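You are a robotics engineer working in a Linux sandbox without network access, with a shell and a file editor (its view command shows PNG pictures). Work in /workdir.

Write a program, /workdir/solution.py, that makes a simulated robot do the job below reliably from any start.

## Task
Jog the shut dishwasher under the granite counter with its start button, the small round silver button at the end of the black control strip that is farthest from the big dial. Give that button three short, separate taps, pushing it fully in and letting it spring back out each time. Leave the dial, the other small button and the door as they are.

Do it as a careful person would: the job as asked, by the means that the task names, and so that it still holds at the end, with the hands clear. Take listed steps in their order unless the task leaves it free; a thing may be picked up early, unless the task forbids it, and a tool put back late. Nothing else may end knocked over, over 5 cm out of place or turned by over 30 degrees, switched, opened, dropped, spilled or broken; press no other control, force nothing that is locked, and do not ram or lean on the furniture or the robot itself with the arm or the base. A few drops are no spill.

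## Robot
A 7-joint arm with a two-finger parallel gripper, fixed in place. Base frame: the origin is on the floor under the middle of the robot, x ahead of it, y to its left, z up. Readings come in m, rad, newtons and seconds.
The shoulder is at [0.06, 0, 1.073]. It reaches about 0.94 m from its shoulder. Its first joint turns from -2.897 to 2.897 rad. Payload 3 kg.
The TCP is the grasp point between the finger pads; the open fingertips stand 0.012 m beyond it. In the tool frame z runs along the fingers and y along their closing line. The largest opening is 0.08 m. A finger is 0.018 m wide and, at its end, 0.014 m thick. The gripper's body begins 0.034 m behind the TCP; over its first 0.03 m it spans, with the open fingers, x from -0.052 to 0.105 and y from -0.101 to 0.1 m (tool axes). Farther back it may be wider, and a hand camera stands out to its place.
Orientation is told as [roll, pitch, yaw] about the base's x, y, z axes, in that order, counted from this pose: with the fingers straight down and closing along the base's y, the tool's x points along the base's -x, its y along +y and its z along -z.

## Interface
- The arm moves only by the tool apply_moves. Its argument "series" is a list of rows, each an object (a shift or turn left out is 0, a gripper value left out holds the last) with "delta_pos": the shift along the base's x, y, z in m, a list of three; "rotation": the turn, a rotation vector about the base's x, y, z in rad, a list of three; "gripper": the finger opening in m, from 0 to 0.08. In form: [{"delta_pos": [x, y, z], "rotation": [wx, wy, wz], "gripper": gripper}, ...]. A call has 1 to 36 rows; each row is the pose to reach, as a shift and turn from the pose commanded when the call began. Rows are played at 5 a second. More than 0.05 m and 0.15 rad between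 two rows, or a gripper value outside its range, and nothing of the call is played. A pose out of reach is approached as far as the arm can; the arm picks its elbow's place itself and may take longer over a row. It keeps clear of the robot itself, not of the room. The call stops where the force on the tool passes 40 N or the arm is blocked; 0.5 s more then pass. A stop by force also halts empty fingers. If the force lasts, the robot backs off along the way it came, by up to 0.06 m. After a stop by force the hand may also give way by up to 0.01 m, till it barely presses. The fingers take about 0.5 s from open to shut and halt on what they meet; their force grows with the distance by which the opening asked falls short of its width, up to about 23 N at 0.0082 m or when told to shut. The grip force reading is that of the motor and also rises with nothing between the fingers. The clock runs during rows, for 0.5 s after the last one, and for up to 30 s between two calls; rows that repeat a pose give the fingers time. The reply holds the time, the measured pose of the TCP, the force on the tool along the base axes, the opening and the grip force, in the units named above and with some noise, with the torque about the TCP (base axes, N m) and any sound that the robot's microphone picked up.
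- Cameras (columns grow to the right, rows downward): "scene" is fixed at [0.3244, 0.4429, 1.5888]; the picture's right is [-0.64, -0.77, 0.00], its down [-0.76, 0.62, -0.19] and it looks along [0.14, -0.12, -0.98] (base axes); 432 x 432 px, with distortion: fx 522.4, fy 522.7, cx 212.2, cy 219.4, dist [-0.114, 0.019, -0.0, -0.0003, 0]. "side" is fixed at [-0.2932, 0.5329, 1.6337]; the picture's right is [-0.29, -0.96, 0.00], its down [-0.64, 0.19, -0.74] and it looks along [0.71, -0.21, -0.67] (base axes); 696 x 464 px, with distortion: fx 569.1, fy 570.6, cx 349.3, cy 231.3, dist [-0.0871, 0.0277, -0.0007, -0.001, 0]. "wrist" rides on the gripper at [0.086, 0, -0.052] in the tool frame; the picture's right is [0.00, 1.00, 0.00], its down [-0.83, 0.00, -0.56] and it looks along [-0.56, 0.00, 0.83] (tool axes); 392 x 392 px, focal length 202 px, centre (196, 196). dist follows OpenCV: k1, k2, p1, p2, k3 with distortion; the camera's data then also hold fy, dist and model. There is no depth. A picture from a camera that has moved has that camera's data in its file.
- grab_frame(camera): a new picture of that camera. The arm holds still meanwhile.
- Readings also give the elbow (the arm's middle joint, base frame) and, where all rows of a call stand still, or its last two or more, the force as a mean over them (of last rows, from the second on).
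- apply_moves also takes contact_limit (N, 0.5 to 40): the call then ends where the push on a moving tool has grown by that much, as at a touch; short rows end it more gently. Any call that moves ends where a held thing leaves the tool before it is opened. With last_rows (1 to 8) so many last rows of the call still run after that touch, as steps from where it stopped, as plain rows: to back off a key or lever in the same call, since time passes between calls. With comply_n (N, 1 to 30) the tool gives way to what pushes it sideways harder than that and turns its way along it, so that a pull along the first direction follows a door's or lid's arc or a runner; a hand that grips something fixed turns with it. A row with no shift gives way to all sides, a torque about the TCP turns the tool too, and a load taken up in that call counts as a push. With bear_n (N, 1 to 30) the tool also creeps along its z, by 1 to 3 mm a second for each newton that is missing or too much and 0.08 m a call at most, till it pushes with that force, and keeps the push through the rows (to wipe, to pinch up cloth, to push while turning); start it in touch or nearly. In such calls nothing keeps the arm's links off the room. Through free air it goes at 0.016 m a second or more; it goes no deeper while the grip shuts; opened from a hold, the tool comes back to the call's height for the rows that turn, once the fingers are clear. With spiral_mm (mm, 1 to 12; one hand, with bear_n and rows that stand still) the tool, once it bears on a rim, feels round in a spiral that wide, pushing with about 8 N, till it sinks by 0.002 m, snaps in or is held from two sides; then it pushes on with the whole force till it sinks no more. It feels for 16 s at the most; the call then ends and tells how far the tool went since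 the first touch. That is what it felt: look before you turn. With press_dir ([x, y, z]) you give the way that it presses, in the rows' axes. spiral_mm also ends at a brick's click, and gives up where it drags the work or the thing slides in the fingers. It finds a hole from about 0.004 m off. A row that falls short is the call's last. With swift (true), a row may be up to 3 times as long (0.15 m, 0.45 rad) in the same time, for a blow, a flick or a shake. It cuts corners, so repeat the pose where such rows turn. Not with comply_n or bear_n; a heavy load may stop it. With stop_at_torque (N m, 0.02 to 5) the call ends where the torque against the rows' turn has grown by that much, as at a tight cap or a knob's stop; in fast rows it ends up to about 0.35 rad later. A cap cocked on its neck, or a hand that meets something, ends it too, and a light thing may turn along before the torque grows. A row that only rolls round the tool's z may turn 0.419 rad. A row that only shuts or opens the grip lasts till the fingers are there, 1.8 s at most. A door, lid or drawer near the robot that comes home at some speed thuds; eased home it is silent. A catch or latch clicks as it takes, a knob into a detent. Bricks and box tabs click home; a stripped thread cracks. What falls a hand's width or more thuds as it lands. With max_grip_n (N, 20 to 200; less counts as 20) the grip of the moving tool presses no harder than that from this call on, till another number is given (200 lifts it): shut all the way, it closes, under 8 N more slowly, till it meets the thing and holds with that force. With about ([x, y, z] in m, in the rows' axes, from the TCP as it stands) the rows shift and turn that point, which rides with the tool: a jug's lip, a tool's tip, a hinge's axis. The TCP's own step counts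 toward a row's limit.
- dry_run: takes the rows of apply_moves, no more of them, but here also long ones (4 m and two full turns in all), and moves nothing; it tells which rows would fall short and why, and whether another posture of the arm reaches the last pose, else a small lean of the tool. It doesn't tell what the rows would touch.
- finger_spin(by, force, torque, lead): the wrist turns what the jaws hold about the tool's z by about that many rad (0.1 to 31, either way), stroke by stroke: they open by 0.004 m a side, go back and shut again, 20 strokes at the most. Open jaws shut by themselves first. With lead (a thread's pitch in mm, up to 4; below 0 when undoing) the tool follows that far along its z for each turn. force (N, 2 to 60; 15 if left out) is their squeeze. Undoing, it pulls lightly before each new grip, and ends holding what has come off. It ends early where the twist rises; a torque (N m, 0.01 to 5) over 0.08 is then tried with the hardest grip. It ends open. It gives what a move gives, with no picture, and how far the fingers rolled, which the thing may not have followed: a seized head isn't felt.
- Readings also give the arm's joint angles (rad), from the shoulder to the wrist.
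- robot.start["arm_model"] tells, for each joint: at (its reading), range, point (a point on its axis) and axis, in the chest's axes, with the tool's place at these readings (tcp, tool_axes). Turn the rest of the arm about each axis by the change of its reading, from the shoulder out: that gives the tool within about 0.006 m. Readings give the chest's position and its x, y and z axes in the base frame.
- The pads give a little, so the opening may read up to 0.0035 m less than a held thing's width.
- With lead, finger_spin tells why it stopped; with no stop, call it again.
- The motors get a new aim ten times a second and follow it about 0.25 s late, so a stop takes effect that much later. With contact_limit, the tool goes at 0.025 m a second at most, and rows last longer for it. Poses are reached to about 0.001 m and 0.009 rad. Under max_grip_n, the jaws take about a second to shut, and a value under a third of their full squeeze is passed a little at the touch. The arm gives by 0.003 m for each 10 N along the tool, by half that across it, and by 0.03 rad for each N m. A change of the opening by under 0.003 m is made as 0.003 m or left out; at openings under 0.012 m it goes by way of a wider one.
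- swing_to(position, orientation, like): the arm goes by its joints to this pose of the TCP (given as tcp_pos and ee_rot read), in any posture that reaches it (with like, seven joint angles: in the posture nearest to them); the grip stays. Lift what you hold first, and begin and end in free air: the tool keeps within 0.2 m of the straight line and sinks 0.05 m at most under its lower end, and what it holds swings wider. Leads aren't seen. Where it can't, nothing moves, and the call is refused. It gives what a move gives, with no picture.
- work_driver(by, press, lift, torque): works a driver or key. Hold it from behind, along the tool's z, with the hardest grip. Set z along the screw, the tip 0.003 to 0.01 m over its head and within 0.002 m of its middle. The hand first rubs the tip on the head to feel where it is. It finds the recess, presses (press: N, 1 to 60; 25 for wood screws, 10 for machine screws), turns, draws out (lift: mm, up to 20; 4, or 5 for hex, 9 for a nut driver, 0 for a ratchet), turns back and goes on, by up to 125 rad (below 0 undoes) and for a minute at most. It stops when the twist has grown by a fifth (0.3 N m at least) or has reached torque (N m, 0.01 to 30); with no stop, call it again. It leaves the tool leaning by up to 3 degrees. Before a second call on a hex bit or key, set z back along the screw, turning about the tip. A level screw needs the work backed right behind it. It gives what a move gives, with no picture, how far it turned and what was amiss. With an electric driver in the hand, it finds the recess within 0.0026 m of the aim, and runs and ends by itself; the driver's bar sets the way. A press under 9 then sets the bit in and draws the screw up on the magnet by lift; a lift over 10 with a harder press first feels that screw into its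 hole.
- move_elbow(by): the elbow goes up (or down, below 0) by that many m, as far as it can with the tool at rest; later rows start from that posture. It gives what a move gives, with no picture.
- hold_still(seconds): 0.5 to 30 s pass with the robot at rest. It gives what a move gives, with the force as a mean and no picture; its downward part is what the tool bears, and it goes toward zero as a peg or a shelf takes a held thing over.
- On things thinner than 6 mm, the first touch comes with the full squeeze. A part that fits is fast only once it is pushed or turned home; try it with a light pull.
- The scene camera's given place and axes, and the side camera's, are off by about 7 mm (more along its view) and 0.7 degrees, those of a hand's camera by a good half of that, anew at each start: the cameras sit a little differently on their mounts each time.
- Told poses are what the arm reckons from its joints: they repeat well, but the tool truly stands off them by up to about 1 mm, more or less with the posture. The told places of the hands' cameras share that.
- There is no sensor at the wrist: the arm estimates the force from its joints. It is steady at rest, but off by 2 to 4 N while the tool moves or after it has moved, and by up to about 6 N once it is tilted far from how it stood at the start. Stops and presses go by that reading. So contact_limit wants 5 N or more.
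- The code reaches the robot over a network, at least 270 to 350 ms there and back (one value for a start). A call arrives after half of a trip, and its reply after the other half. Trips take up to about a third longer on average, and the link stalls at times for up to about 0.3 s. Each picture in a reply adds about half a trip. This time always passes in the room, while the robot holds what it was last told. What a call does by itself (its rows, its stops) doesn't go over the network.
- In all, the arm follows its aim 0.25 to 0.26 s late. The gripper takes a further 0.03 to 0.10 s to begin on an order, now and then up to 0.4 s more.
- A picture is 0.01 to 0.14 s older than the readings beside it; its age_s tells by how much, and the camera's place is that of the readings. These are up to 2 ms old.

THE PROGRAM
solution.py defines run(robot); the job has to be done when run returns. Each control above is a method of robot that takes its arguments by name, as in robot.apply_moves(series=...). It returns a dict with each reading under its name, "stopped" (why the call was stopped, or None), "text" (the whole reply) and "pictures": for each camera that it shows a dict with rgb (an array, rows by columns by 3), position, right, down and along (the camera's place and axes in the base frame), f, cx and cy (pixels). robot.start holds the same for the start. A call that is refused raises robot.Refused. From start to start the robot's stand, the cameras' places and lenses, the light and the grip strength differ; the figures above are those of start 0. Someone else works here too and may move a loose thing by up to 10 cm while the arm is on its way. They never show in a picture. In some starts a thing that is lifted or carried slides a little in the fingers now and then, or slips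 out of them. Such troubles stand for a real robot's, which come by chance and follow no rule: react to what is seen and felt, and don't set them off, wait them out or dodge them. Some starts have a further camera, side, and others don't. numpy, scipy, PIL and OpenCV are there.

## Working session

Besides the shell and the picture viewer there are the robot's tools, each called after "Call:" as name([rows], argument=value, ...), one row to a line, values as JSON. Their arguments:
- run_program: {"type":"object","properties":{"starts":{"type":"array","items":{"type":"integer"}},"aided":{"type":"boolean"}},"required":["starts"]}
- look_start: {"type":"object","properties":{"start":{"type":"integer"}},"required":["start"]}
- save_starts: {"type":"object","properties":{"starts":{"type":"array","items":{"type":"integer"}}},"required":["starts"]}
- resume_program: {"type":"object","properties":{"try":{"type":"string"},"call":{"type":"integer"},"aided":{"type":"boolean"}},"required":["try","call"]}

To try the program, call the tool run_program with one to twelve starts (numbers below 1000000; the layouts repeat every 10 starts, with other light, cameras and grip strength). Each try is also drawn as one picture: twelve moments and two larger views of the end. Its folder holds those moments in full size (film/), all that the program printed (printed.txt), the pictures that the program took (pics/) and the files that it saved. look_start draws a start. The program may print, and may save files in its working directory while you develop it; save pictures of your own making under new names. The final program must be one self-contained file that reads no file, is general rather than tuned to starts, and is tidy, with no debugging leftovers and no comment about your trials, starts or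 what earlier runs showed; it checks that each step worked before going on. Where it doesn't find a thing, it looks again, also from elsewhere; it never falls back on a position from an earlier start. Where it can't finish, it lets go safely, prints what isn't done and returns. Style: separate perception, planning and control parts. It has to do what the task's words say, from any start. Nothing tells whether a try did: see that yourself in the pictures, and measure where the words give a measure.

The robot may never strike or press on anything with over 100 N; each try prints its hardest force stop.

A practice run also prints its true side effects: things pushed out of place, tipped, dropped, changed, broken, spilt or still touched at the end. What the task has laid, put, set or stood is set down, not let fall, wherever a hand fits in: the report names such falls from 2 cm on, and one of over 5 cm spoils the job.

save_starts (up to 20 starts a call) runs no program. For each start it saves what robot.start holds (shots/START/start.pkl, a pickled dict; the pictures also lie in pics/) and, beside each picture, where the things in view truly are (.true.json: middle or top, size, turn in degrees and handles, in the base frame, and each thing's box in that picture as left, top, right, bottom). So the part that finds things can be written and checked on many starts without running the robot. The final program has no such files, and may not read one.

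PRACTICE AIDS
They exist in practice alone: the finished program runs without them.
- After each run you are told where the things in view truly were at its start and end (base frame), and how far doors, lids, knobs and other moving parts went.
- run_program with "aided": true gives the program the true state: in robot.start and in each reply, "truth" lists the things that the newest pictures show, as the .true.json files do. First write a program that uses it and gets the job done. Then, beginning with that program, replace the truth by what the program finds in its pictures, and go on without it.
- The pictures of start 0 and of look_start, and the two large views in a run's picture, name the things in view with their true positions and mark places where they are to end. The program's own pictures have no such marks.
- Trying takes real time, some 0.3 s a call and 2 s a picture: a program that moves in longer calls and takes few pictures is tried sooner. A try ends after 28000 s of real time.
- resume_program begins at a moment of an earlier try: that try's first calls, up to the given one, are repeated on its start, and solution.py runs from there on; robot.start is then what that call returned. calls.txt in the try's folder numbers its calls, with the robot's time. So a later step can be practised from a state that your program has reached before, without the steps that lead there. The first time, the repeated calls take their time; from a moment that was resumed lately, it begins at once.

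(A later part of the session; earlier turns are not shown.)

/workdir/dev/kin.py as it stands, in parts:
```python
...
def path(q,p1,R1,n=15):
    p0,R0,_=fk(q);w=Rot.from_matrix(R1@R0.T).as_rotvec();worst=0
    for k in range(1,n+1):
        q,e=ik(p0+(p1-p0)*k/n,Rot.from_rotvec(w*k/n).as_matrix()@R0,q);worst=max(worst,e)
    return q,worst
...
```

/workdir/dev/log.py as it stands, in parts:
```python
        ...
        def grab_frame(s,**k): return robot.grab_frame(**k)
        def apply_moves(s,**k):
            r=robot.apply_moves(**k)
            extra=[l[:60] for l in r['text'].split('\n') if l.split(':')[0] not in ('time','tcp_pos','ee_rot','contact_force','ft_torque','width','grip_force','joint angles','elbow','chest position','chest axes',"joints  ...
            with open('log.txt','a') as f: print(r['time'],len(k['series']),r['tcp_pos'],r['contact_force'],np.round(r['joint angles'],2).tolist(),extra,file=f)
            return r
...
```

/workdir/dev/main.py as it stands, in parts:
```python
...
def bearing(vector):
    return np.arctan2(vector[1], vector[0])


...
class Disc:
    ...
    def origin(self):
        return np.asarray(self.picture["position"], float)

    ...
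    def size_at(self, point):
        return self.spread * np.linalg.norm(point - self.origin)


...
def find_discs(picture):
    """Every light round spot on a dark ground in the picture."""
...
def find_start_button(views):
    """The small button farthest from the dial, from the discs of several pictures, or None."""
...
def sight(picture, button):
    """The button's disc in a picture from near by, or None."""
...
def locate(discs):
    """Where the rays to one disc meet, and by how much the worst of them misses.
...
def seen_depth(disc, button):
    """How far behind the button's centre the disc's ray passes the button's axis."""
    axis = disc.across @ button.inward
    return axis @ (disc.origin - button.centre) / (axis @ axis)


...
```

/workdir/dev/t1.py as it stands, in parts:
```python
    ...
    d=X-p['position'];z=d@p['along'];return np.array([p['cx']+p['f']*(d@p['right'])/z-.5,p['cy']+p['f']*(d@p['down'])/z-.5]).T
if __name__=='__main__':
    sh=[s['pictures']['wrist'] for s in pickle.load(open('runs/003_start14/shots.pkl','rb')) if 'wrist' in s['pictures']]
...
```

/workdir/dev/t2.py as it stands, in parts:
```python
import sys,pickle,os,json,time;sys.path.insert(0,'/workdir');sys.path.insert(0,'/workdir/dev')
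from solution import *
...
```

Call:
run_program(starts=[0,1,2,8,23,27])

```text
start 0: the program ran to its end; ended at 48 s after 26 calls; force stops 0; side effects: none; picture: runs/010_start0/film.png
truly, at the start (base frame, m): dishwasher start button middle [0.587, 0.453, 0.791], slid to -0.0 (shut 0.0, open 0.002)
truly, at the end (base frame, m): dishwasher start button middle [0.587, 0.453, 0.791], slid to -0.0 (shut 0.0, open 0.002); dishwasher program dial middle [0.578, 0.733, 0.797], turned to 0.0 degrees (shut 0.0, open 240.0); dishwasher power button middle [0.587, 0.793, 0.791], slid to -0.0 (shut 0.0, open 0.002); cereal bowl middle [0.75, 0.56, 0.954], turned 180.0 degrees; dishwasher door middle [0.625, 0.693, 0.477], turned to -0.0 degrees (shut 0.0, open 88.0)
truly, parts that move: dishwasher start button slides from 0 (shut) to 2 (open) mm: -0 at the start, -0 to -0 on the way, -0 at the end; dishwasher program dial turns from 0 (shut) to 240 (open) degrees: 0 at the start, 0 to 0 on the way, 0 at the end; dishwasher power button slides from 0 (shut) to 2 (open) mm: -0 at the start, -0 to -0 on the way, -0 at the end; dishwasher door turns from 0 (shut) to 88 (open) degrees: -0 at the start, -0 to -0 on the way, -0 at the end
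Start button at [0.5894, 0.4516, 0.7919].
Tap 1 of 3: clicked.
Tap 2 of 3: clicked.
Tap 3 of 3: clicked.
Done: three taps, the button is out again and the hand is clear.

start 1: the program ran to its end; ended at 48 s after 26 calls; force stops 0; side effects: none; picture: runs/010_start1/film.png
truly, at the start (base frame, m): dishwasher start button middle [0.687, 0.353, 0.791], slid to -0.0 (shut 0.0, open 0.002)
truly, at the end (base frame, m): dishwasher start button middle [0.687, 0.353, 0.791], slid to -0.0 (shut 0.0, open 0.002); dishwasher program dial middle [0.678, 0.633, 0.797], turned to 0.0 degrees (shut 0.0, open 240.0); dishwasher power button middle [0.687, 0.693, 0.791], slid to -0.0 (shut 0.0, open 0.002); cereal bowl middle [0.85, 0.46, 0.954], turned 180.0 degrees; dishwasher door middle [0.725, 0.593, 0.477], turned to -0.0 degrees (shut 0.0, open 88.0)
truly, parts that move: dishwasher start button slides from 0 (shut) to 2 (open) mm: -0 at the start, -0 to -0 on the way, -0 at the end; dishwasher program dial turns from 0 (shut) to 240 (open) degrees: 0 at the start, 0 to 0 on the way, 0 at the end; dishwasher power button slides from 0 (shut) to 2 (open) mm: -0 at the start, -0 to -0 on the way, -0 at the end; dishwasher door turns from 0 (shut) to 88 (open) degrees: -0 at the start, -0 to -0 on the way, -0 at the end
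Start button at [0.6863, 0.3538, 0.7912].
Tap 1 of 3: clicked.
Tap 2 of 3: clicked.
Tap 3 of 3: clicked.
Done: three taps, the button is out again and the hand is clear.

start 2: the program ran to its end; ended at 47 s after 26 calls; force stops 0; side effects: none; picture: runs/010_start2/film.png
truly, at the start (base frame, m): dishwasher start button middle [0.637, 0.403, 0.791], slid to -0.0 (shut 0.0, open 0.002)
truly, at the end (base frame, m): dishwasher start button middle [0.637, 0.403, 0.791], slid to -0.0 (shut 0.0, open 0.002); dishwasher program dial middle [0.628, 0.683, 0.797], turned to 0.0 degrees (shut 0.0, open 240.0); dishwasher power button middle [0.637, 0.743, 0.791], slid to -0.0 (shut 0.0, open 0.002); cereal bowl middle [0.8, 0.51, 0.954], turned 180.0 degrees; dishwasher door middle [0.675, 0.643, 0.477], turned to -0.0 degrees (shut 0.0, open 88.0)
truly, parts that move: dishwasher start button slides from 0 (shut) to 2 (open) mm: -0 at the start, -0 to -0 on the way, -0 at the end; dishwasher program dial turns from 0 (shut) to 240 (open) degrees: 0 at the start, 0 to 0 on the way, 0 at the end; dishwasher power button slides from 0 (shut) to 2 (open) mm: -0 at the start, -0 to -0 on the way, -0 at the end; dishwasher door turns from 0 (shut) to 88 (open) degrees: -0 at the start, -0 to -0 on the way, -0 at the end
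Start button at [0.6357, 0.4031, 0.7911].
Tap 1 of 3: clicked.
Tap 2 of 3: clicked.
Tap 3 of 3: clicked.
Done: three taps, the button is out again and the hand is clear.

start 8: the program ran to its end; ended at 45 s after 26 calls; force stops 0; side effects: none; picture: runs/010_start8/film.png
truly, at the start (base frame, m): dishwasher start button middle [0.587, 0.353, 0.791], slid to -0.0 (shut 0.0, open 0.002)
truly, at the end (base frame, m): dishwasher start button middle [0.587, 0.353, 0.791], slid to -0.0 (shut 0.0, open 0.002); dishwasher program dial middle [0.578, 0.633, 0.797], turned to 0.0 degrees (shut 0.0, open 240.0); cereal bowl middle [0.75, 0.46, 0.954], turned -180.0 degrees; dishwasher power button middle [0.587, 0.693, 0.791], slid to -0.0 (shut 0.0, open 0.002); dishwasher door middle [0.624, 0.593, 0.477], turned to -0.0 degrees (shut 0.0, open 88.0)
truly, parts that move: dishwasher start button slides from 0 (shut) to 2 (open) mm: -0 at the start, -0 to -0 on the way, -0 at the end; dishwasher program dial turns from 0 (shut) to 240 (open) degrees: 0 at the start, 0 to 0 on the way, 0 at the end; dishwasher power button slides from 0 (shut) to 2 (open) mm: -0 at the start, -0 to -0 on the way, -0 at the end; dishwasher door turns from 0 (shut) to 88 (open) degrees: -0 at the start, -0 to -0 on the way, -0 at the end
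Start button at [0.5884, 0.3525, 0.7915].
Tap 1 of 3: clicked.
Tap 2 of 3: clicked.
Tap 3 of 3: clicked.
Done: three taps, the button is out again and the hand is clear.

start 23: the program ran to its end; ended at 48 s after 26 calls; force stops 0; side effects: none; picture: runs/010_start23/film.png
truly, at the start (base frame, m): dishwasher start button middle [0.587, 0.453, 0.791], slid to -0.0 (shut 0.0, open 0.002)
truly, at the end (base frame, m): dishwasher start button middle [0.587, 0.453, 0.791], slid to -0.0 (shut 0.0, open 0.002); dishwasher program dial middle [0.578, 0.733, 0.797], turned to 0.0 degrees (shut 0.0, open 240.0); dishwasher power button middle [0.587, 0.793, 0.791], slid to -0.0 (shut 0.0, open 0.002); dishwasher door middle [0.625, 0.693, 0.477], turned to -0.0 degrees (shut 0.0, open 88.0)
truly, parts that move: dishwasher start button slides from 0 (shut) to 2 (open) mm: -0 at the start, -0 to -0 on the way, -0 at the end; dishwasher program dial turns from 0 (shut) to 240 (open) degrees: 0 at the start, 0 to 0 on the way, 0 at the end; dishwasher power button slides from 0 (shut) to 2 (open) mm: -0 at the start, -0 to -0 on the way, -0 at the end; dishwasher door turns from 0 (shut) to 88 (open) degrees: -0 at the start, -0 to -0 on the way, -0 at the end
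Start button at [0.5853, 0.4523, 0.7914].
Tap 1 of 3: clicked.
Tap 2 of 3: clicked.
Tap 3 of 3: clicked.
Done: three taps, the button is out again and the hand is clear.

start 27: the program ran to its end; ended at 47 s after 26 calls; force stops 0; side effects: none; picture: runs/010_start27/film.png
truly, at the start (base frame, m): dishwasher start button middle [0.687, 0.353, 0.791], slid to -0.0 (shut 0.0, open 0.002)
truly, at the end (base frame, m): dishwasher start button middle [0.687, 0.353, 0.791], slid to -0.0 (shut 0.0, open 0.002); dishwasher program dial middle [0.678, 0.633, 0.797], turned to 0.0 degrees (shut 0.0, open 240.0); cereal bowl middle [0.85, 0.46, 0.954], turned -180.0 degrees; dishwasher power button middle [0.687, 0.693, 0.791], slid to -0.0 (shut 0.0, open 0.002); dishwasher door middle [0.724, 0.593, 0.477], turned to -0.0 degrees (shut 0.0, open 88.0)
truly, parts that move: dishwasher start button slides from 0 (shut) to 2 (open) mm: -0 at the start, -0 to -0 on the way, -0 at the end; dishwasher program dial turns from 0 (shut) to 240 (open) degrees: 0 at the start, 0 to 0 on the way, 0 at the end; dishwasher power button slides from 0 (shut) to 2 (open) mm: -0 at the start, -0 to -0 on the way, -0 at the end; dishwasher door turns from 0 (shut) to 88 (open) degrees: -0 at the start, -0 to -0 on the way, -0 at the end
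Start button at [0.6907, 0.3528, 0.7913].
Tap 1 of 3: clicked.
Tap 2 of 3: clicked.
Tap 3 of 3: clicked.
Done: three taps, the button is out again and the hand is clear.
```

```bash
cd /workdir; cat runs/010_start0/log.txt; for s in 1 2 8 23 27; do echo; sed -n '2,3p;9,16p' runs/010_start$s/log.txt | cut -c1-150; done; cat > dev/view.py <<'E'
import sys,glob,json,cv2,numpy as np
sys.path.insert(0,'/workdir/dev')
from main import *
def load(f):
    p={k:(np.array(v) if isinstance(v,list) else v) for k,v in json.load(open(f[:-3]+'json')).items()};p['rgb']=cv2.imread(f)[...,::-1];return p
def proj(p,X):
    d=X-p['position'];z=d@p['along'];return np.array([p['cx']+p['f']*(d@p['right'])/z-.5,p['cy']+p['f']*(d@p['down'])/z-.5]).T
def pics(d): return [load(f) for f in sorted(glob.glob(d+'/pics/*wrist.png'))[1:]]
if __name__=='__main__':
    rows=[]
    for d in sys.argv[1:]:
        P=pics(d);ims=[]
        for p in [P[k] for k in (0,1,2,4,-1)]:
            im=np.ascontiguousarray(p['rgb'][...,::-1]).copy()
            for k in find_discs(p): cv2.circle(im,tuple(np.round(proj(p,k.origin+k.ray)).astype(int)),int(k.spread*101)+5,(0,255,0),1)
            cv2.putText(im,d.split('_')[-1],(3,385),0,.5,(0,255,255))
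            ims.append(im)
        rows.append(np.hstack(ims))
    cv2.imwrite('/workdir/dev/a.png',np.vstack(rows))
E
python3 dev/view.py runs/010_start{0,1,8,23}
```

```text
5.2 22 [0.2395, 0.3903, 0.9996] [0.8, 1.9, 0.3] [1.29, -0.26, -0.15, 2.56, -0.05, 0.84, -0.8] []
9.9 19 [0.2884, 0.4958, 0.8599] [5.1, -0.3, 2.5] [1.48, 0.54, -0.02, 2.38, -2.08, 1.44, -0.19] []
12.7 6 [0.2822, 0.6244, 0.8606] [3.1, 0.8, 2.6] [1.49, 0.84, 0.05, 1.76, -1.72, 1.53, -0.54] []
16.0 9 [0.4752, 0.4998, 0.7919] [3.9, 0.7, 3.4] [1.26, 0.91, -0.12, 1.86, -1.88, 1.36, -0.33] []
18.4 5 [0.4735, 0.3993, 0.7927] [3.2, 0.7, 3.2] [1.25, 0.79, -0.17, 2.15, -1.97, 1.38, -0.14] []
21.4 7 [0.5047, 0.4497, 0.7922] [3.1, -0.4, 3.5] [1.17, 0.86, -0.11, 1.96, -1.98, 1.36, 0.35] []
25.2 12 [0.5046, 0.45, 0.7921] [1.9, 1.2, 2.9] [1.26, 0.88, -0.21, 1.96, -1.94, 1.31, -0.83] []
28.1 7 [0.5476, 0.4523, 0.7918] [2.5, 0.9, 1.1] [1.16, 0.91, -0.18, 1.87, -2.01, 1.27, -0.26] []
30.2 3 [0.559, 0.481, 0.792] [2.6, 0.8, 3.1] [1.15, 0.96, -0.17, 1.76, -1.99, 1.25, -0.32] []
34.0 24 [0.5771, 0.4807, 0.7921] [2.8, 0.7, 3.3] [1.13, 0.98, -0.18, 1.72, -2.0, 1.23, -0.33] ['stopped in row 15: the force on the tool changed by as much ']
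35.5 12 [0.5771, 0.4808, 0.7921] [3.2, 1.0, 3.1] [1.13, 0.98, -0.18, 1.72, -2.0, 1.23, -0.33] ['stopped in row 3: the force on the tool changed by as much a']
36.7 2 [0.5597, 0.482, 0.7918] [3.1, 1.0, 2.6] [1.15, 0.96, -0.17, 1.75, -1.99, 1.25, -0.33] []
38.3 3 [0.5672, 0.4518, 0.7919] [1.7, 0.9, 1.7] [1.14, 0.93, -0.2, 1.83, -2.03, 1.24, -0.27] []
40.2 5 [0.567, 0.4521, 0.7918] [3.9, 0.9, 1.4] [1.14, 0.93, -0.2, 1.83, -2.03, 1.25, -0.27] ['heard: click']
42.0 5 [0.5667, 0.452, 0.7915] [2.6, 1.8, 2.4] [1.14, 0.93, -0.2, 1.83, -2.03, 1.25, -0.27] ['heard: click']
44.0 5 [0.5662, 0.4518, 0.792] [3.1, 0.6, 2.1] [1.14, 0.93, -0.2, 1.83, -2.03, 1.25, -0.27] ['heard: click']
45.3 2 [0.547, 0.4518, 0.7921] [2.2, 1.5, 2.4] [1.17, 0.91, -0.18, 1.87, -2.01, 1.27, -0.26] []
47.7 5 [0.4277, 0.4536, 0.7914] [3.8, 2.3, 3.2] [1.3, 0.82, -0.09, 2.06, -1.86, 1.43, -0.22] []

10.4 19 [0.3965, 0.3939, 0.8605] [-1.0, 0.0, 1.5] [1.46, 0.48, -0.32, 2.56, -2.38, 1.38, 0.02] []
13.1 6 [0.3877, 0.523, 0.8591] [-0.3, 1.0, 2.5] [1.46, 0.69, -0.16, 2.07, -1.86, 1.35, -0.34] []
30.4 3 [0.6558, 0.3834, 0.7906] [-1.2, -0.1, 2.8] [1.09, 0.99, -0.38, 1.78, -2.15, 1.08, -0.14] []
34.6 24 [0.6769, 0.383, 0.7912] [-1.7, 0.3, 2.1] [1.06, 1.02, -0.38, 1.71, -2.17, 1.05, -0.16] ['stopped in row 17: the force on the tool changed by a
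36.1 10 [0.6769, 0.3832, 0.7912] [-1.4, 0.2, 2.2] [1.06, 1.02, -0.38, 1.71, -2.17, 1.05, -0.16] ['stopped in row 3: the force on the tool changed by a
37.3 2 [0.6567, 0.383, 0.7916] [-0.4, 0.2, 1.7] [1.09, 0.99, -0.38, 1.78, -2.16, 1.08, -0.14] []
38.8 3 [0.6662, 0.354, 0.7908] [-0.8, 0.3, 2.3] [1.07, 0.98, -0.4, 1.82, -2.21, 1.08, -0.09] []
40.7 5 [0.6673, 0.3536, 0.7911] [-0.4, 0.5, 1.9] [1.07, 0.98, -0.4, 1.81, -2.21, 1.08, -0.09] ['heard: click']
42.5 5 [0.6668, 0.354, 0.7914] [0.0, -0.2, 1.3] [1.07, 0.98, -0.4, 1.82, -2.21, 1.08, -0.09] ['heard: click']
44.4 5 [0.6671, 0.3534, 0.7915] [-0.8, 0.9, 2.2] [1.07, 0.98, -0.4, 1.82, -2.21, 1.08, -0.09] ['heard: click']

10.0 19 [0.3519, 0.4023, 0.8597] [1.1, -4.1, 2.4] [1.27, 0.43, -0.06, 2.63, -2.44, 1.49, -0.03] []
12.8 6 [0.3316, 0.5291, 0.8603] [0.8, -4.0, 4.2] [1.32, 0.65, 0.09, 2.15, -1.95, 1.49, -0.35] []
29.5 3 [0.6056, 0.4325, 0.7915] [1.6, -3.0, 3.8] [1.0, 0.93, -0.14, 1.81, -2.17, 1.24, -0.26] []
33.7 23 [0.6267, 0.4325, 0.7914] [-0.4, -4.0, 5.3] [0.98, 0.96, -0.15, 1.75, -2.18, 1.21, -0.27] ['stopped in row 16: the force on the tool changed by
35.1 9 [0.6267, 0.4327, 0.7916] [0.5, -2.4, 5.4] [0.98, 0.96, -0.15, 1.75, -2.18, 1.21, -0.27] ['stopped in row 2: the force on the tool changed by as
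36.3 2 [0.6054, 0.4321, 0.79] [-0.3, -3.1, 4.6] [1.0, 0.94, -0.14, 1.81, -2.17, 1.24, -0.26] []
37.8 3 [0.6167, 0.4031, 0.7914] [0.6, -3.1, 4.8] [0.98, 0.92, -0.17, 1.86, -2.21, 1.23, -0.21] []
39.6 5 [0.6177, 0.4024, 0.7906] [1.3, -3.5, 2.8] [0.98, 0.92, -0.17, 1.86, -2.21, 1.23, -0.21] ['heard: click']
41.5 5 [0.6178, 0.4027, 0.7917] [1.9, -2.1, 2.8] [0.98, 0.92, -0.17, 1.86, -2.21, 1.23, -0.21] ['heard: click']
43.3 5 [0.6169, 0.4035, 0.7908] [1.0, -2.5, 4.1] [0.98, 0.92, -0.17, 1.86, -2.21, 1.23, -0.21] ['heard: click']

9.8 19 [0.2961, 0.3891, 0.8601] [2.2, -1.9, -1.5] [0.83, 0.48, 0.51, 2.7, -2.3, 1.73, -0.16] []
12.3 6 [0.2878, 0.5182, 0.8601] [2.7, 0.5, -2.5] [0.96, 0.75, 0.56, 2.17, -1.98, 1.82, -0.42] []
28.2 3 [0.5578, 0.3819, 0.7915] [3.2, -0.6, -1.7] [0.65, 0.84, 0.23, 2.08, -2.35, 1.53, -0.29] []
32.2 24 [0.5769, 0.3814, 0.7912] [2.0, -0.8, -1.5] [0.64, 0.85, 0.21, 2.04, -2.38, 1.49, -0.3] ['stopped in row 16: the force on the tool changed by a
33.6 11 [0.5769, 0.3814, 0.7913] [2.6, 0.0, -0.9] [0.64, 0.85, 0.21, 2.04, -2.38, 1.49, -0.3] ['stopped in row 3: the force on the tool changed by as 
34.8 2 [0.558, 0.3821, 0.7919] [3.4, -1.5, -0.9] [0.66, 0.84, 0.22, 2.08, -2.35, 1.52, -0.28] []
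36.2 3 [0.5673, 0.3517, 0.7914] [2.3, -1.3, -2.0] [0.64, 0.81, 0.19, 2.13, -2.39, 1.51, -0.24] []
38.0 5 [0.5677, 0.3521, 0.7919] [3.4, -0.6, -2.5] [0.64, 0.81, 0.19, 2.13, -2.39, 1.51, -0.24] ['heard: click']
39.8 5 [0.5669, 0.352, 0.7913] [3.4, -1.8, -2.0] [0.65, 0.81, 0.18, 2.13, -2.39, 1.51, -0.24] ['heard: click']
41.6 5 [0.5671, 0.353, 0.7916] [2.6, -2.4, -1.7] [0.65, 0.81, 0.18, 2.13, -2.38, 1.51, -0.24] ['heard: click']

10.2 19 [0.3105, 0.4828, 0.8601] [-6.4, 2.0, -0.1] [1.42, 0.52, -0.02, 2.41, -2.16, 1.45, -0.17] []
12.9 6 [0.3018, 0.6115, 0.8603] [-4.8, 2.4, -2.2] [1.43, 0.81, 0.07, 1.82, -1.78, 1.51, -0.52] []
29.9 3 [0.5553, 0.4815, 0.7918] [-5.4, 0.7, -0.8] [1.13, 0.95, -0.15, 1.78, -2.03, 1.26, -0.32] []
34.1 23 [0.577, 0.4818, 0.7905] [-5.7, 1.1, 0.2] [1.11, 0.98, -0.16, 1.73, -2.05, 1.23, -0.33] ['stopped in row 16: the force on the tool changed by a
35.7 9 [0.5771, 0.4819, 0.7919] [-5.8, 0.6, -0.5] [1.11, 0.97, -0.16, 1.73, -2.05, 1.23, -0.33] ['stopped in row 4: the force on the tool changed by a
36.9 2 [0.555, 0.4803, 0.7912] [-4.3, 2.0, 0.2] [1.13, 0.95, -0.15, 1.78, -2.03, 1.26, -0.32] []
38.4 3 [0.5673, 0.4524, 0.7914] [-4.2, 2.9, 0.5] [1.12, 0.92, -0.18, 1.84, -2.07, 1.25, -0.27] []
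40.2 5 [0.5682, 0.4514, 0.7916] [-4.6, 2.8, -1.0] [1.12, 0.92, -0.18, 1.84, -2.07, 1.25, -0.27] ['heard: click']
42.1 5 [0.5673, 0.4521, 0.7912] [-3.7, 2.2, -1.1] [1.12, 0.92, -0.18, 1.84, -2.07, 1.25, -0.27] ['heard: click']
44.0 5 [0.5675, 0.4523, 0.7916] [-4.4, 1.8, -0.5] [1.12, 0.92, -0.18, 1.84, -2.07, 1.25, -0.27] ['heard: click']

10.0 19 [0.3917, 0.3977, 0.86] [-3.4, 1.8, -2.5] [1.15, 0.46, -0.01, 2.56, -2.41, 1.48, -0.07] []
12.7 6 [0.3845, 0.5272, 0.8597] [-3.0, -0.9, -2.6] [1.2, 0.7, 0.12, 2.06, -1.95, 1.5, -0.39] []
29.4 3 [0.6606, 0.3822, 0.7905] [-1.7, 0.6, -2.6] [0.88, 0.95, -0.15, 1.78, -2.28, 1.2, -0.23] []
33.1 24 [0.6768, 0.3826, 0.7918] [-2.9, -0.7, -2.0] [0.86, 0.96, -0.16, 1.74, -2.3, 1.17, -0.24] ['stopped in row 14: the force on the tool changed by
34.5 13 [0.6768, 0.3823, 0.7914] [-2.3, 0.0, -2.6] [0.86, 0.97, -0.16, 1.74, -2.3, 1.17, -0.24] ['stopped in row 2: the force on the tool changed by a
35.8 2 [0.661, 0.3813, 0.7914] [-3.3, 1.5, -3.6] [0.88, 0.94, -0.15, 1.79, -2.28, 1.2, -0.22] []
37.0 2 [0.6667, 0.3527, 0.7909] [-3.7, 1.2, -1.0] [0.86, 0.92, -0.18, 1.84, -2.33, 1.2, -0.18] []
38.9 5 [0.667, 0.3528, 0.7914] [-1.4, 0.2, -1.5] [0.86, 0.92, -0.18, 1.84, -2.33, 1.2, -0.18] ['heard: click']
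40.7 5 [0.6664, 0.3525, 0.7912] [-3.5, 0.6, -1.9] [0.87, 0.92, -0.18, 1.84, -2.33, 1.2, -0.18] ['heard: click']
42.5 5 [0.6671, 0.3532, 0.7914] [-2.7, 1.0, -2.1] [0.87, 0.92, -0.18, 1.84, -2.33, 1.2, -0.18] ['heard: click']
```

View /workdir/dev/a.png

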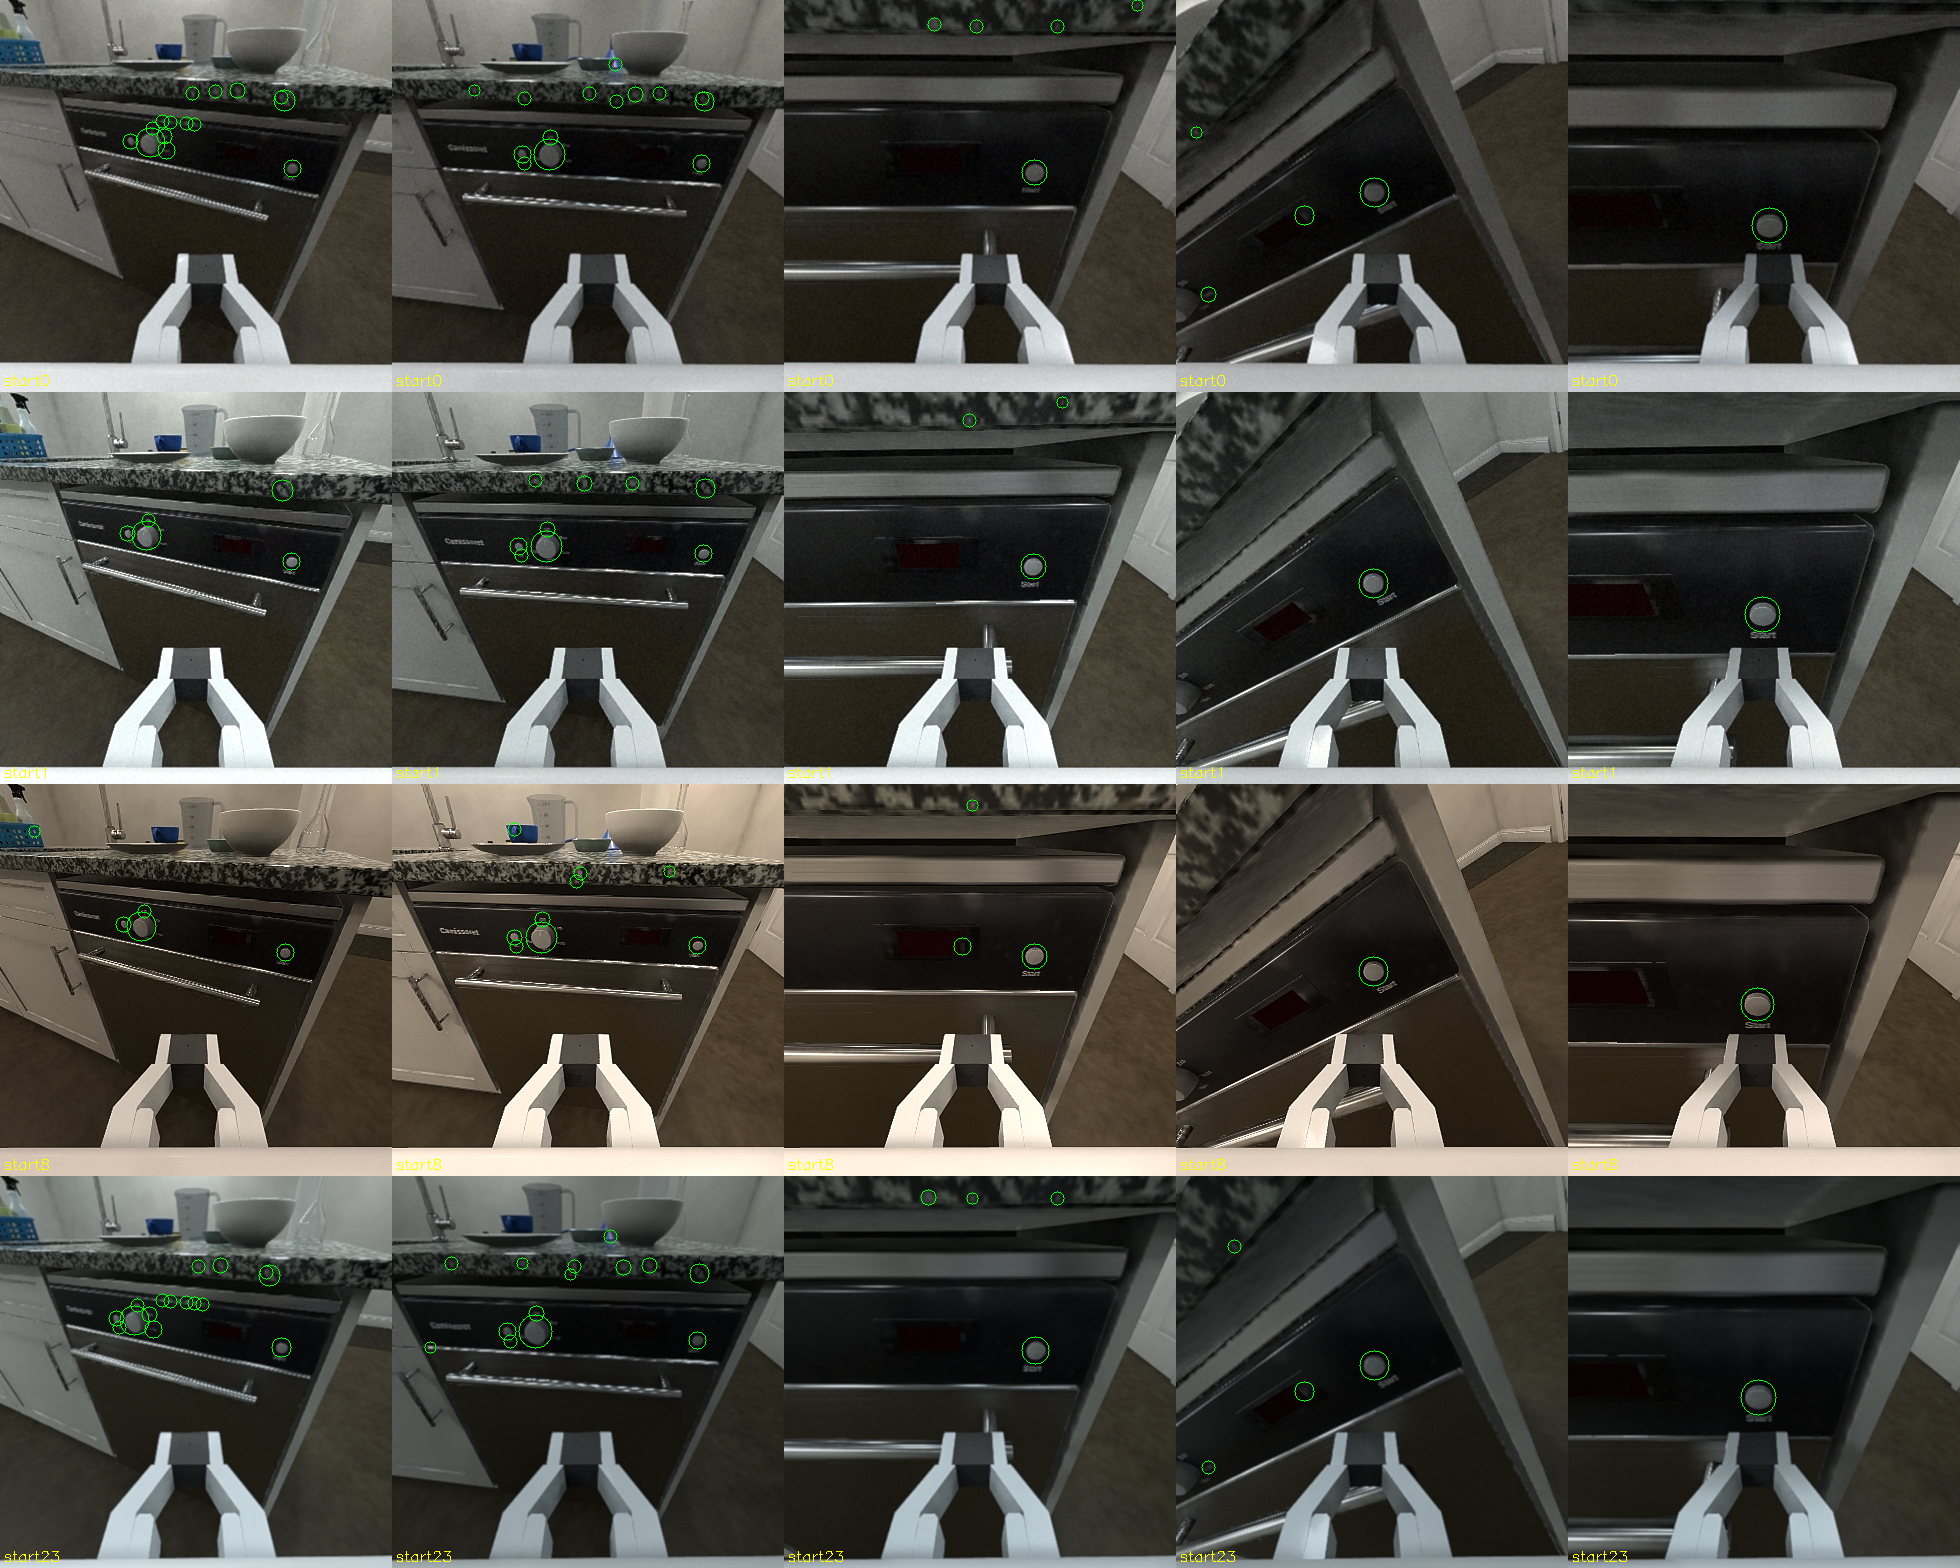

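View /workdir/runs/010_start8/film.png

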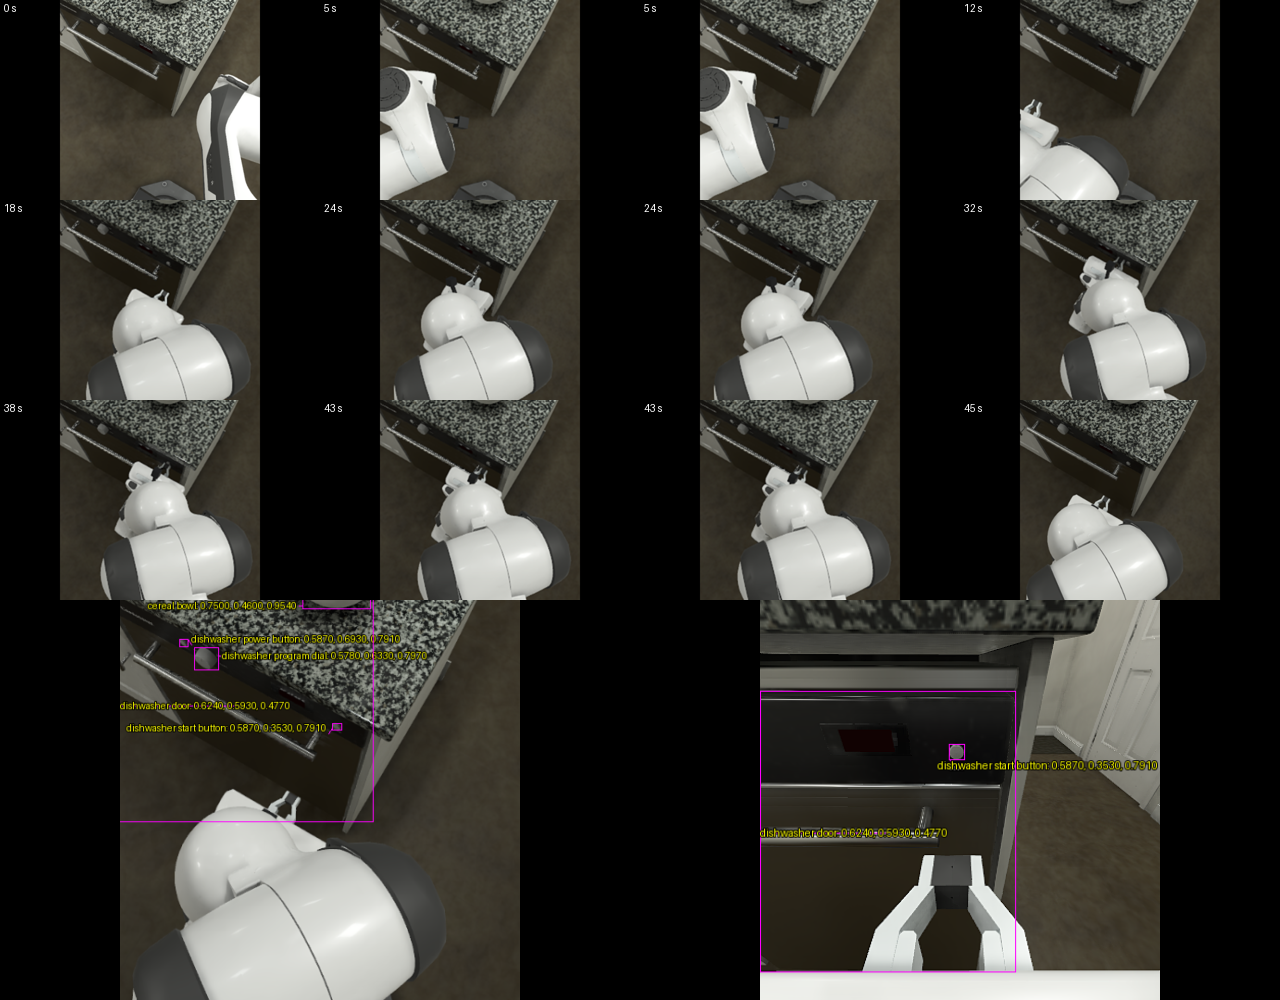

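```bash
cd /workdir; cat runs/010_start0/calls.txt | tr '\n' ';'; cat > solution.py <<'E'
import numpy as np
def run(robot):
    def mv(xs,**k):
        return robot.apply_moves(series=[dict(delta_pos=[dx/1000,0,0]) for dx in xs],**k)
    print(robot.start['tcp_pos'])
    now=lambda r:[t['now'] for t in r['truth'] if 'start' in t['name']]
    robot.grab_frame(camera='side')
    for short in (0,1,2,2.5,3,3.5,4,4.5):
        prof=[5.5-short,8.4-short,11.3-short,11.3-short,0]
        s=''.join('C' if mv(prof).get('heard')=='click' else '.' for k in range(6))
        r=mv(prof[:3]);b=mv([-prof[2]])
        print('short by',short,s,'held:',now(r),r['tcp_pos'][0],'force',round(b['contact_force'][0]-r['contact_force'][0],1),'released',now(b))
    mv([-30])
E
cat > dev/t3.py <<'E'
import sys,glob,re;sys.path.insert(0,'/workdir/dev')
from view import *
np.set_printoptions(precision=1,suppress=True)
TR=[np.array(b) for b in ([.587,.453,.791],[.687,.353,.791],[.637,.403,.791],[.587,.353,.791])]
rs=np.random.RandomState(0)
def deg(p,gain,blur,noise,off):
    im=p['rgb'].astype(np.float32)
    if blur: im=cv2.GaussianBlur(im,(0,0),blur)
    return dict(p,rgb=np.clip(im*gain+off+rs.randn(*im.shape[:2],1)*noise,0,255).astype(np.uint8))
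dirs=[d for a in sys.argv[1:] for d in sorted(glob.glob(a))]
for cfg in ((1,0,0,0),(0.5,0,2,0),(0.3,0,1,0),(1,1.0,0,0),(1,1.5,0,0),(1,0,6,0),(2,0,0,0),(0.8,0,0,40),(0.6,1,4,0)):
    out=[]
    for d in dirs:
        P=[deg(p,*cfg) for p in pics(d)]
        if len(P)!=8: out.append('skip');continue
        b=find_start_button([find_discs(p) for p in P[:2]])
        if b is None: out.append('NOSURVEY');continue
        t=min(TR,key=lambda t:np.linalg.norm(t-b.centre));e0=np.linalg.norm(t-b.centre)
        D=[x for x in (sight(p,b) for p in P[2:6]) if x]
        if len(D)<3: out.append('NOCLOSE(%d,%.0f,%.0f)'%(len(D),e0*1e3,b.size*1e3));continue
        c,sc=locate(D);sz=np.median([x.size_at(c) for x in D]);r=sz/b.size;b=replace(b,centre=c,size=sz)
        a1,a2=sight(P[6],b),sight(P[7],b)
        if not(a1 and a2): out.append('NOAHEAD');continue
        out.append([e0*1e3,abs(np.degrees(bearing(b.inward))),4-len(D),np.linalg.norm((c-t)[1:])*1e3,abs(c-t)[0]*1e3,sc*1e3,locate(D+[a1])[1]*1e3,abs(seen_depth(a2,b)-seen_depth(a1,b))*1e4,abs(1-r)*100])
    good=np.array([o for o in out if not isinstance(o,str)])
    print(cfg,len(good),'max [survey err, yaw, lost, lateral, depth, scat, scat2, spring(0.1mm), size%]',good.max(0) if len(good) else '',[o for o in out if isinstance(o,str)])
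E
python3 dev/t3.py 'runs/010_*'
```

```text
1 5.2 s apply_moves;2 9.9 s apply_moves;3 10.3 s grab_frame;4 12.7 s apply_moves;5 13.0 s grab_frame;6 16.0 s apply_moves;7 16.3 s grab_frame;8 18.4 s apply_moves;9 18.8 s grab_frame;10 21.4 s apply_moves;11 21.7 s grab_frame;12 25.2 s apply_moves;13 25.6 s grab_frame;14 28.1 s apply_moves;15 28.5 s grab_frame;16 30.2 s apply_moves;17 34.0 s apply_moves;18 35.5 s apply_moves;19 36.7 s apply_moves;20 38.3 s apply_moves;21 40.2 s apply_moves;22 42.0 s apply_moves;23 44.0 s apply_moves;24 45.3 s apply_moves;25 45.6 s grab_frame;26 47.7 s apply_moves;(1, 0, 0, 0) 6 max [survey err, yaw, lost, lateral, depth, scat, scat2, spring(0.1mm), size%] [5.3 0.9 0.  1.7 3.7 0.6 0.7 3.8 5.6] []
(0.5, 0, 2, 0) 6 max [survey err, yaw, lost, lateral, depth, scat, scat2, spring(0.1mm), size%] [5.3 0.9 0.  1.7 3.7 0.6 0.8 3.4 5.4] []
(0.3, 0, 1, 0) 2 max [survey err, yaw, lost, lateral, depth, scat, scat2, spring(0.1mm), size%] [4.1 0.8 0.  0.9 1.4 0.3 0.4 1.2 5. ] ['NOSURVEY', 'NOSURVEY', 'NOSURVEY', 'NOSURVEY']
(1, 1.0, 0, 0) 6 max [survey err, yaw, lost, lateral, depth, scat, scat2, spring(0.1mm), size%] [5.5 0.8 0.  1.7 3.7 0.5 0.7 3.9 7. ] []
(1, 1.5, 0, 0) 6 max [survey err, yaw, lost, lateral, depth, scat, scat2, spring(0.1mm), size%] [ 5.5  0.8  0.   1.7  3.6  0.5  0.7  4.  11.6] []
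(1, 0, 6, 0) 6 max [survey err, yaw, lost, lateral, depth, scat, scat2, spring(0.1mm), size%] [5.4 0.7 0.  1.6 3.8 0.5 0.7 4.  6.9] []
(2, 0, 0, 0) 6 max [survey err, yaw, lost, lateral, depth, scat, scat2, spring(0.1mm), size%] [5.3 0.9 0.  1.7 3.7 0.5 0.7 3.6 6.2] []
(0.8, 0, 0, 40) 6 max [survey err, yaw, lost, lateral, depth, scat, scat2, spring(0.1mm), size%] [5.3 0.9 0.  1.6 3.7 0.5 0.7 3.9 6.5] []
(0.6, 1, 4, 0) 6 max [survey err, yaw, lost, lateral, depth, scat, scat2, spring(0.1mm), size%] [5.5 0.8 0.  1.6 3.6 0.5 0.7 3.3 7. ] []
```

Call:
resume_program(try="010_start0", call=20, aided=true)

```text
start 0: the program ran to its end; ended at 151 s after 66 calls; force stops 0; side effects: none; picture: runs/011_start0/film.png
truly, at the start (base frame, m): dishwasher start button middle [0.587, 0.453, 0.791], slid to -0.0 (shut 0.0, open 0.002)
truly, at the end (base frame, m): dishwasher start button middle [0.587, 0.453, 0.791], slid to -0.0 (shut 0.0, open 0.002); dishwasher program dial middle [0.578, 0.733, 0.797], turned to 0.0 degrees (shut 0.0, open 240.0); cereal bowl middle [0.75, 0.56, 0.954], turned 180.0 degrees; dishwasher power button middle [0.587, 0.793, 0.791], slid to -0.0 (shut 0.0, open 0.002); dishwasher door middle [0.625, 0.693, 0.477], turned to -0.0 degrees (shut 0.0, open 88.0); bud vase middle [0.95, 0.45, 0.995], turned 180.0 degrees; side plate middle [0.75, 0.82, 0.93], turned 180.0 degrees
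truly, parts that move: dishwasher start button slides from 0 (shut) to 2 (open) mm: -0 at the start, -0 to 2 on the way, -0 at the end; dishwasher program dial turns from 0 (shut) to 240 (open) degrees: 0 at the start, 0 to 0 on the way, 0 at the end; dishwasher power button slides from 0 (shut) to 2 (open) mm: -0 at the start, -0 to -0 on the way, -0 at the end; dishwasher door turns from 0 (shut) to 88 (open) degrees: -0 at the start, -0 to -0 on the way, -0 at the end
[0.5671, 0.4518, 0.7918]
short by 0 CCCCCC held: [0.002] 0.5753 force 4.8 released [-0.0]
short by 1 CCCCCC held: [0.002] 0.5753 force 4.5 released [-0.0]
short by 2 CCCCCC held: [0.0019] 0.5752 force 3.4 released [-0.0]
short by 2.5 CCCCCC held: [0.0018] 0.5752 force 2.5 released [-0.0]
short by 3 CCCCCC held: [0.001] 0.5742 force 3.1 released [-0.0]
short by 3.5 .CCC.C held: [0.001] 0.5741 force 1.7 released [-0.0]
short by 4 ..C.C. held: [0.0002] 0.5734 force 0.3 released [-0.0]
short by 4.5 ...... held: [0.0002] 0.5735 force 0.5 released [-0.0]
```

```bash
cd /workdir; cat > solution.py <<'E'
import numpy as np
def run(robot):
    def mv(xs,**k):
        return robot.apply_moves(series=[dict(delta_pos=[dx/1000,0,0]) for dx in xs],**k)
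    now=lambda r:[t['now'] for t in r['truth'] if 'start' in t['name']]
    robot.grab_frame(camera='side')
    for short,n in ((0,40),(-1,12),(-2,6),(1,12),(2,6),(3,6),(4,6),(4.5,6),(5,6),(5.5,6),(6,6)):
        prof=[6-short,9.3-short,13.5-short,0]
        s=''
        for k in range(n):
            r=mv(prof);s+='C' if r.get('heard')=='click' else '.'
            if r['stopped']: s+='!';mv([-8])
        r=mv(prof[:3]);b=mv([-prof[2]])
        print('short by',short,s,'held:',now(r),r['tcp_pos'][0],'force',round(b['contact_force'][0]-r['contact_force'][0],1),'released',now(b))
    mv([-30])
E
```

```text
(no output)
```

Call:
resume_program(try="010_start0", call=20, aided=true)

```text
start 0: the program ran to its end; ended at 261 s after 136 calls; force stops 0; side effects: none; picture: runs/012_start0/film.png
truly, at the start (base frame, m): dishwasher start button middle [0.587, 0.453, 0.791], slid to -0.0 (shut 0.0, open 0.002)
truly, at the end (base frame, m): dishwasher start button middle [0.587, 0.453, 0.791], slid to -0.0 (shut 0.0, open 0.002); dishwasher program dial middle [0.578, 0.733, 0.797], turned to 0.0 degrees (shut 0.0, open 240.0); cereal bowl middle [0.75, 0.56, 0.954], turned 180.0 degrees; dishwasher power button middle [0.587, 0.793, 0.791], slid to -0.0 (shut 0.0, open 0.002); dishwasher door middle [0.625, 0.693, 0.477], turned to -0.0 degrees (shut 0.0, open 88.0); bud vase middle [0.95, 0.45, 0.995], turned 180.0 degrees; side plate middle [0.75, 0.82, 0.93], turned 180.0 degrees
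truly, parts that move: dishwasher start button slides from 0 (shut) to 2 (open) mm: -0 at the start, -0 to 2 on the way, -0 at the end; dishwasher program dial turns from 0 (shut) to 240 (open) degrees: 0 at the start, 0 to 0 on the way, 0 at the end; dishwasher power button slides from 0 (shut) to 2 (open) mm: -0 at the start, -0 to -0 on the way, -0 at the end; dishwasher door turns from 0 (shut) to 88 (open) degrees: -0 at the start, -0 to -0 on the way, -0 at the end
short by 0 CCCCCCCCCCCCCCCCCCCCCCCCCCCCCCCCCCCCCCCC held: [0.002] 0.5754 force 11.5 released [-0.0]
short by -1 CCCCCCCCCCCC held: [0.002] 0.5754 force 13.7 released [-0.0]
short by -2 CCCC.. held: [0.002] 0.5755 force 17.0 released [-0.0]
short by 1 CCCCCCCCCCCC held: [0.002] 0.5755 force 9.8 released [-0.0]
short by 2 CCCCCC held: [0.002] 0.5752 force 6.2 released [-0.0]
short by 3 CCCCCC held: [0.002] 0.5753 force 4.8 released [-0.0]
short by 4 CCCCCC held: [0.002] 0.5754 force 1.9 released [-0.0]
short by 4.5 CCCCCC held: [0.0014] 0.5748 force 2.6 released [-0.0]
short by 5 .C.C.. held: [0.0013] 0.5744 force 1.9 released [-0.0]
short by 5.5 ...... held: [0.0009] 0.574 force 0.8 released [-0.0]
short by 6 ...... held: [0.0006] 0.574 force 2.6 released [-0.0]
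```

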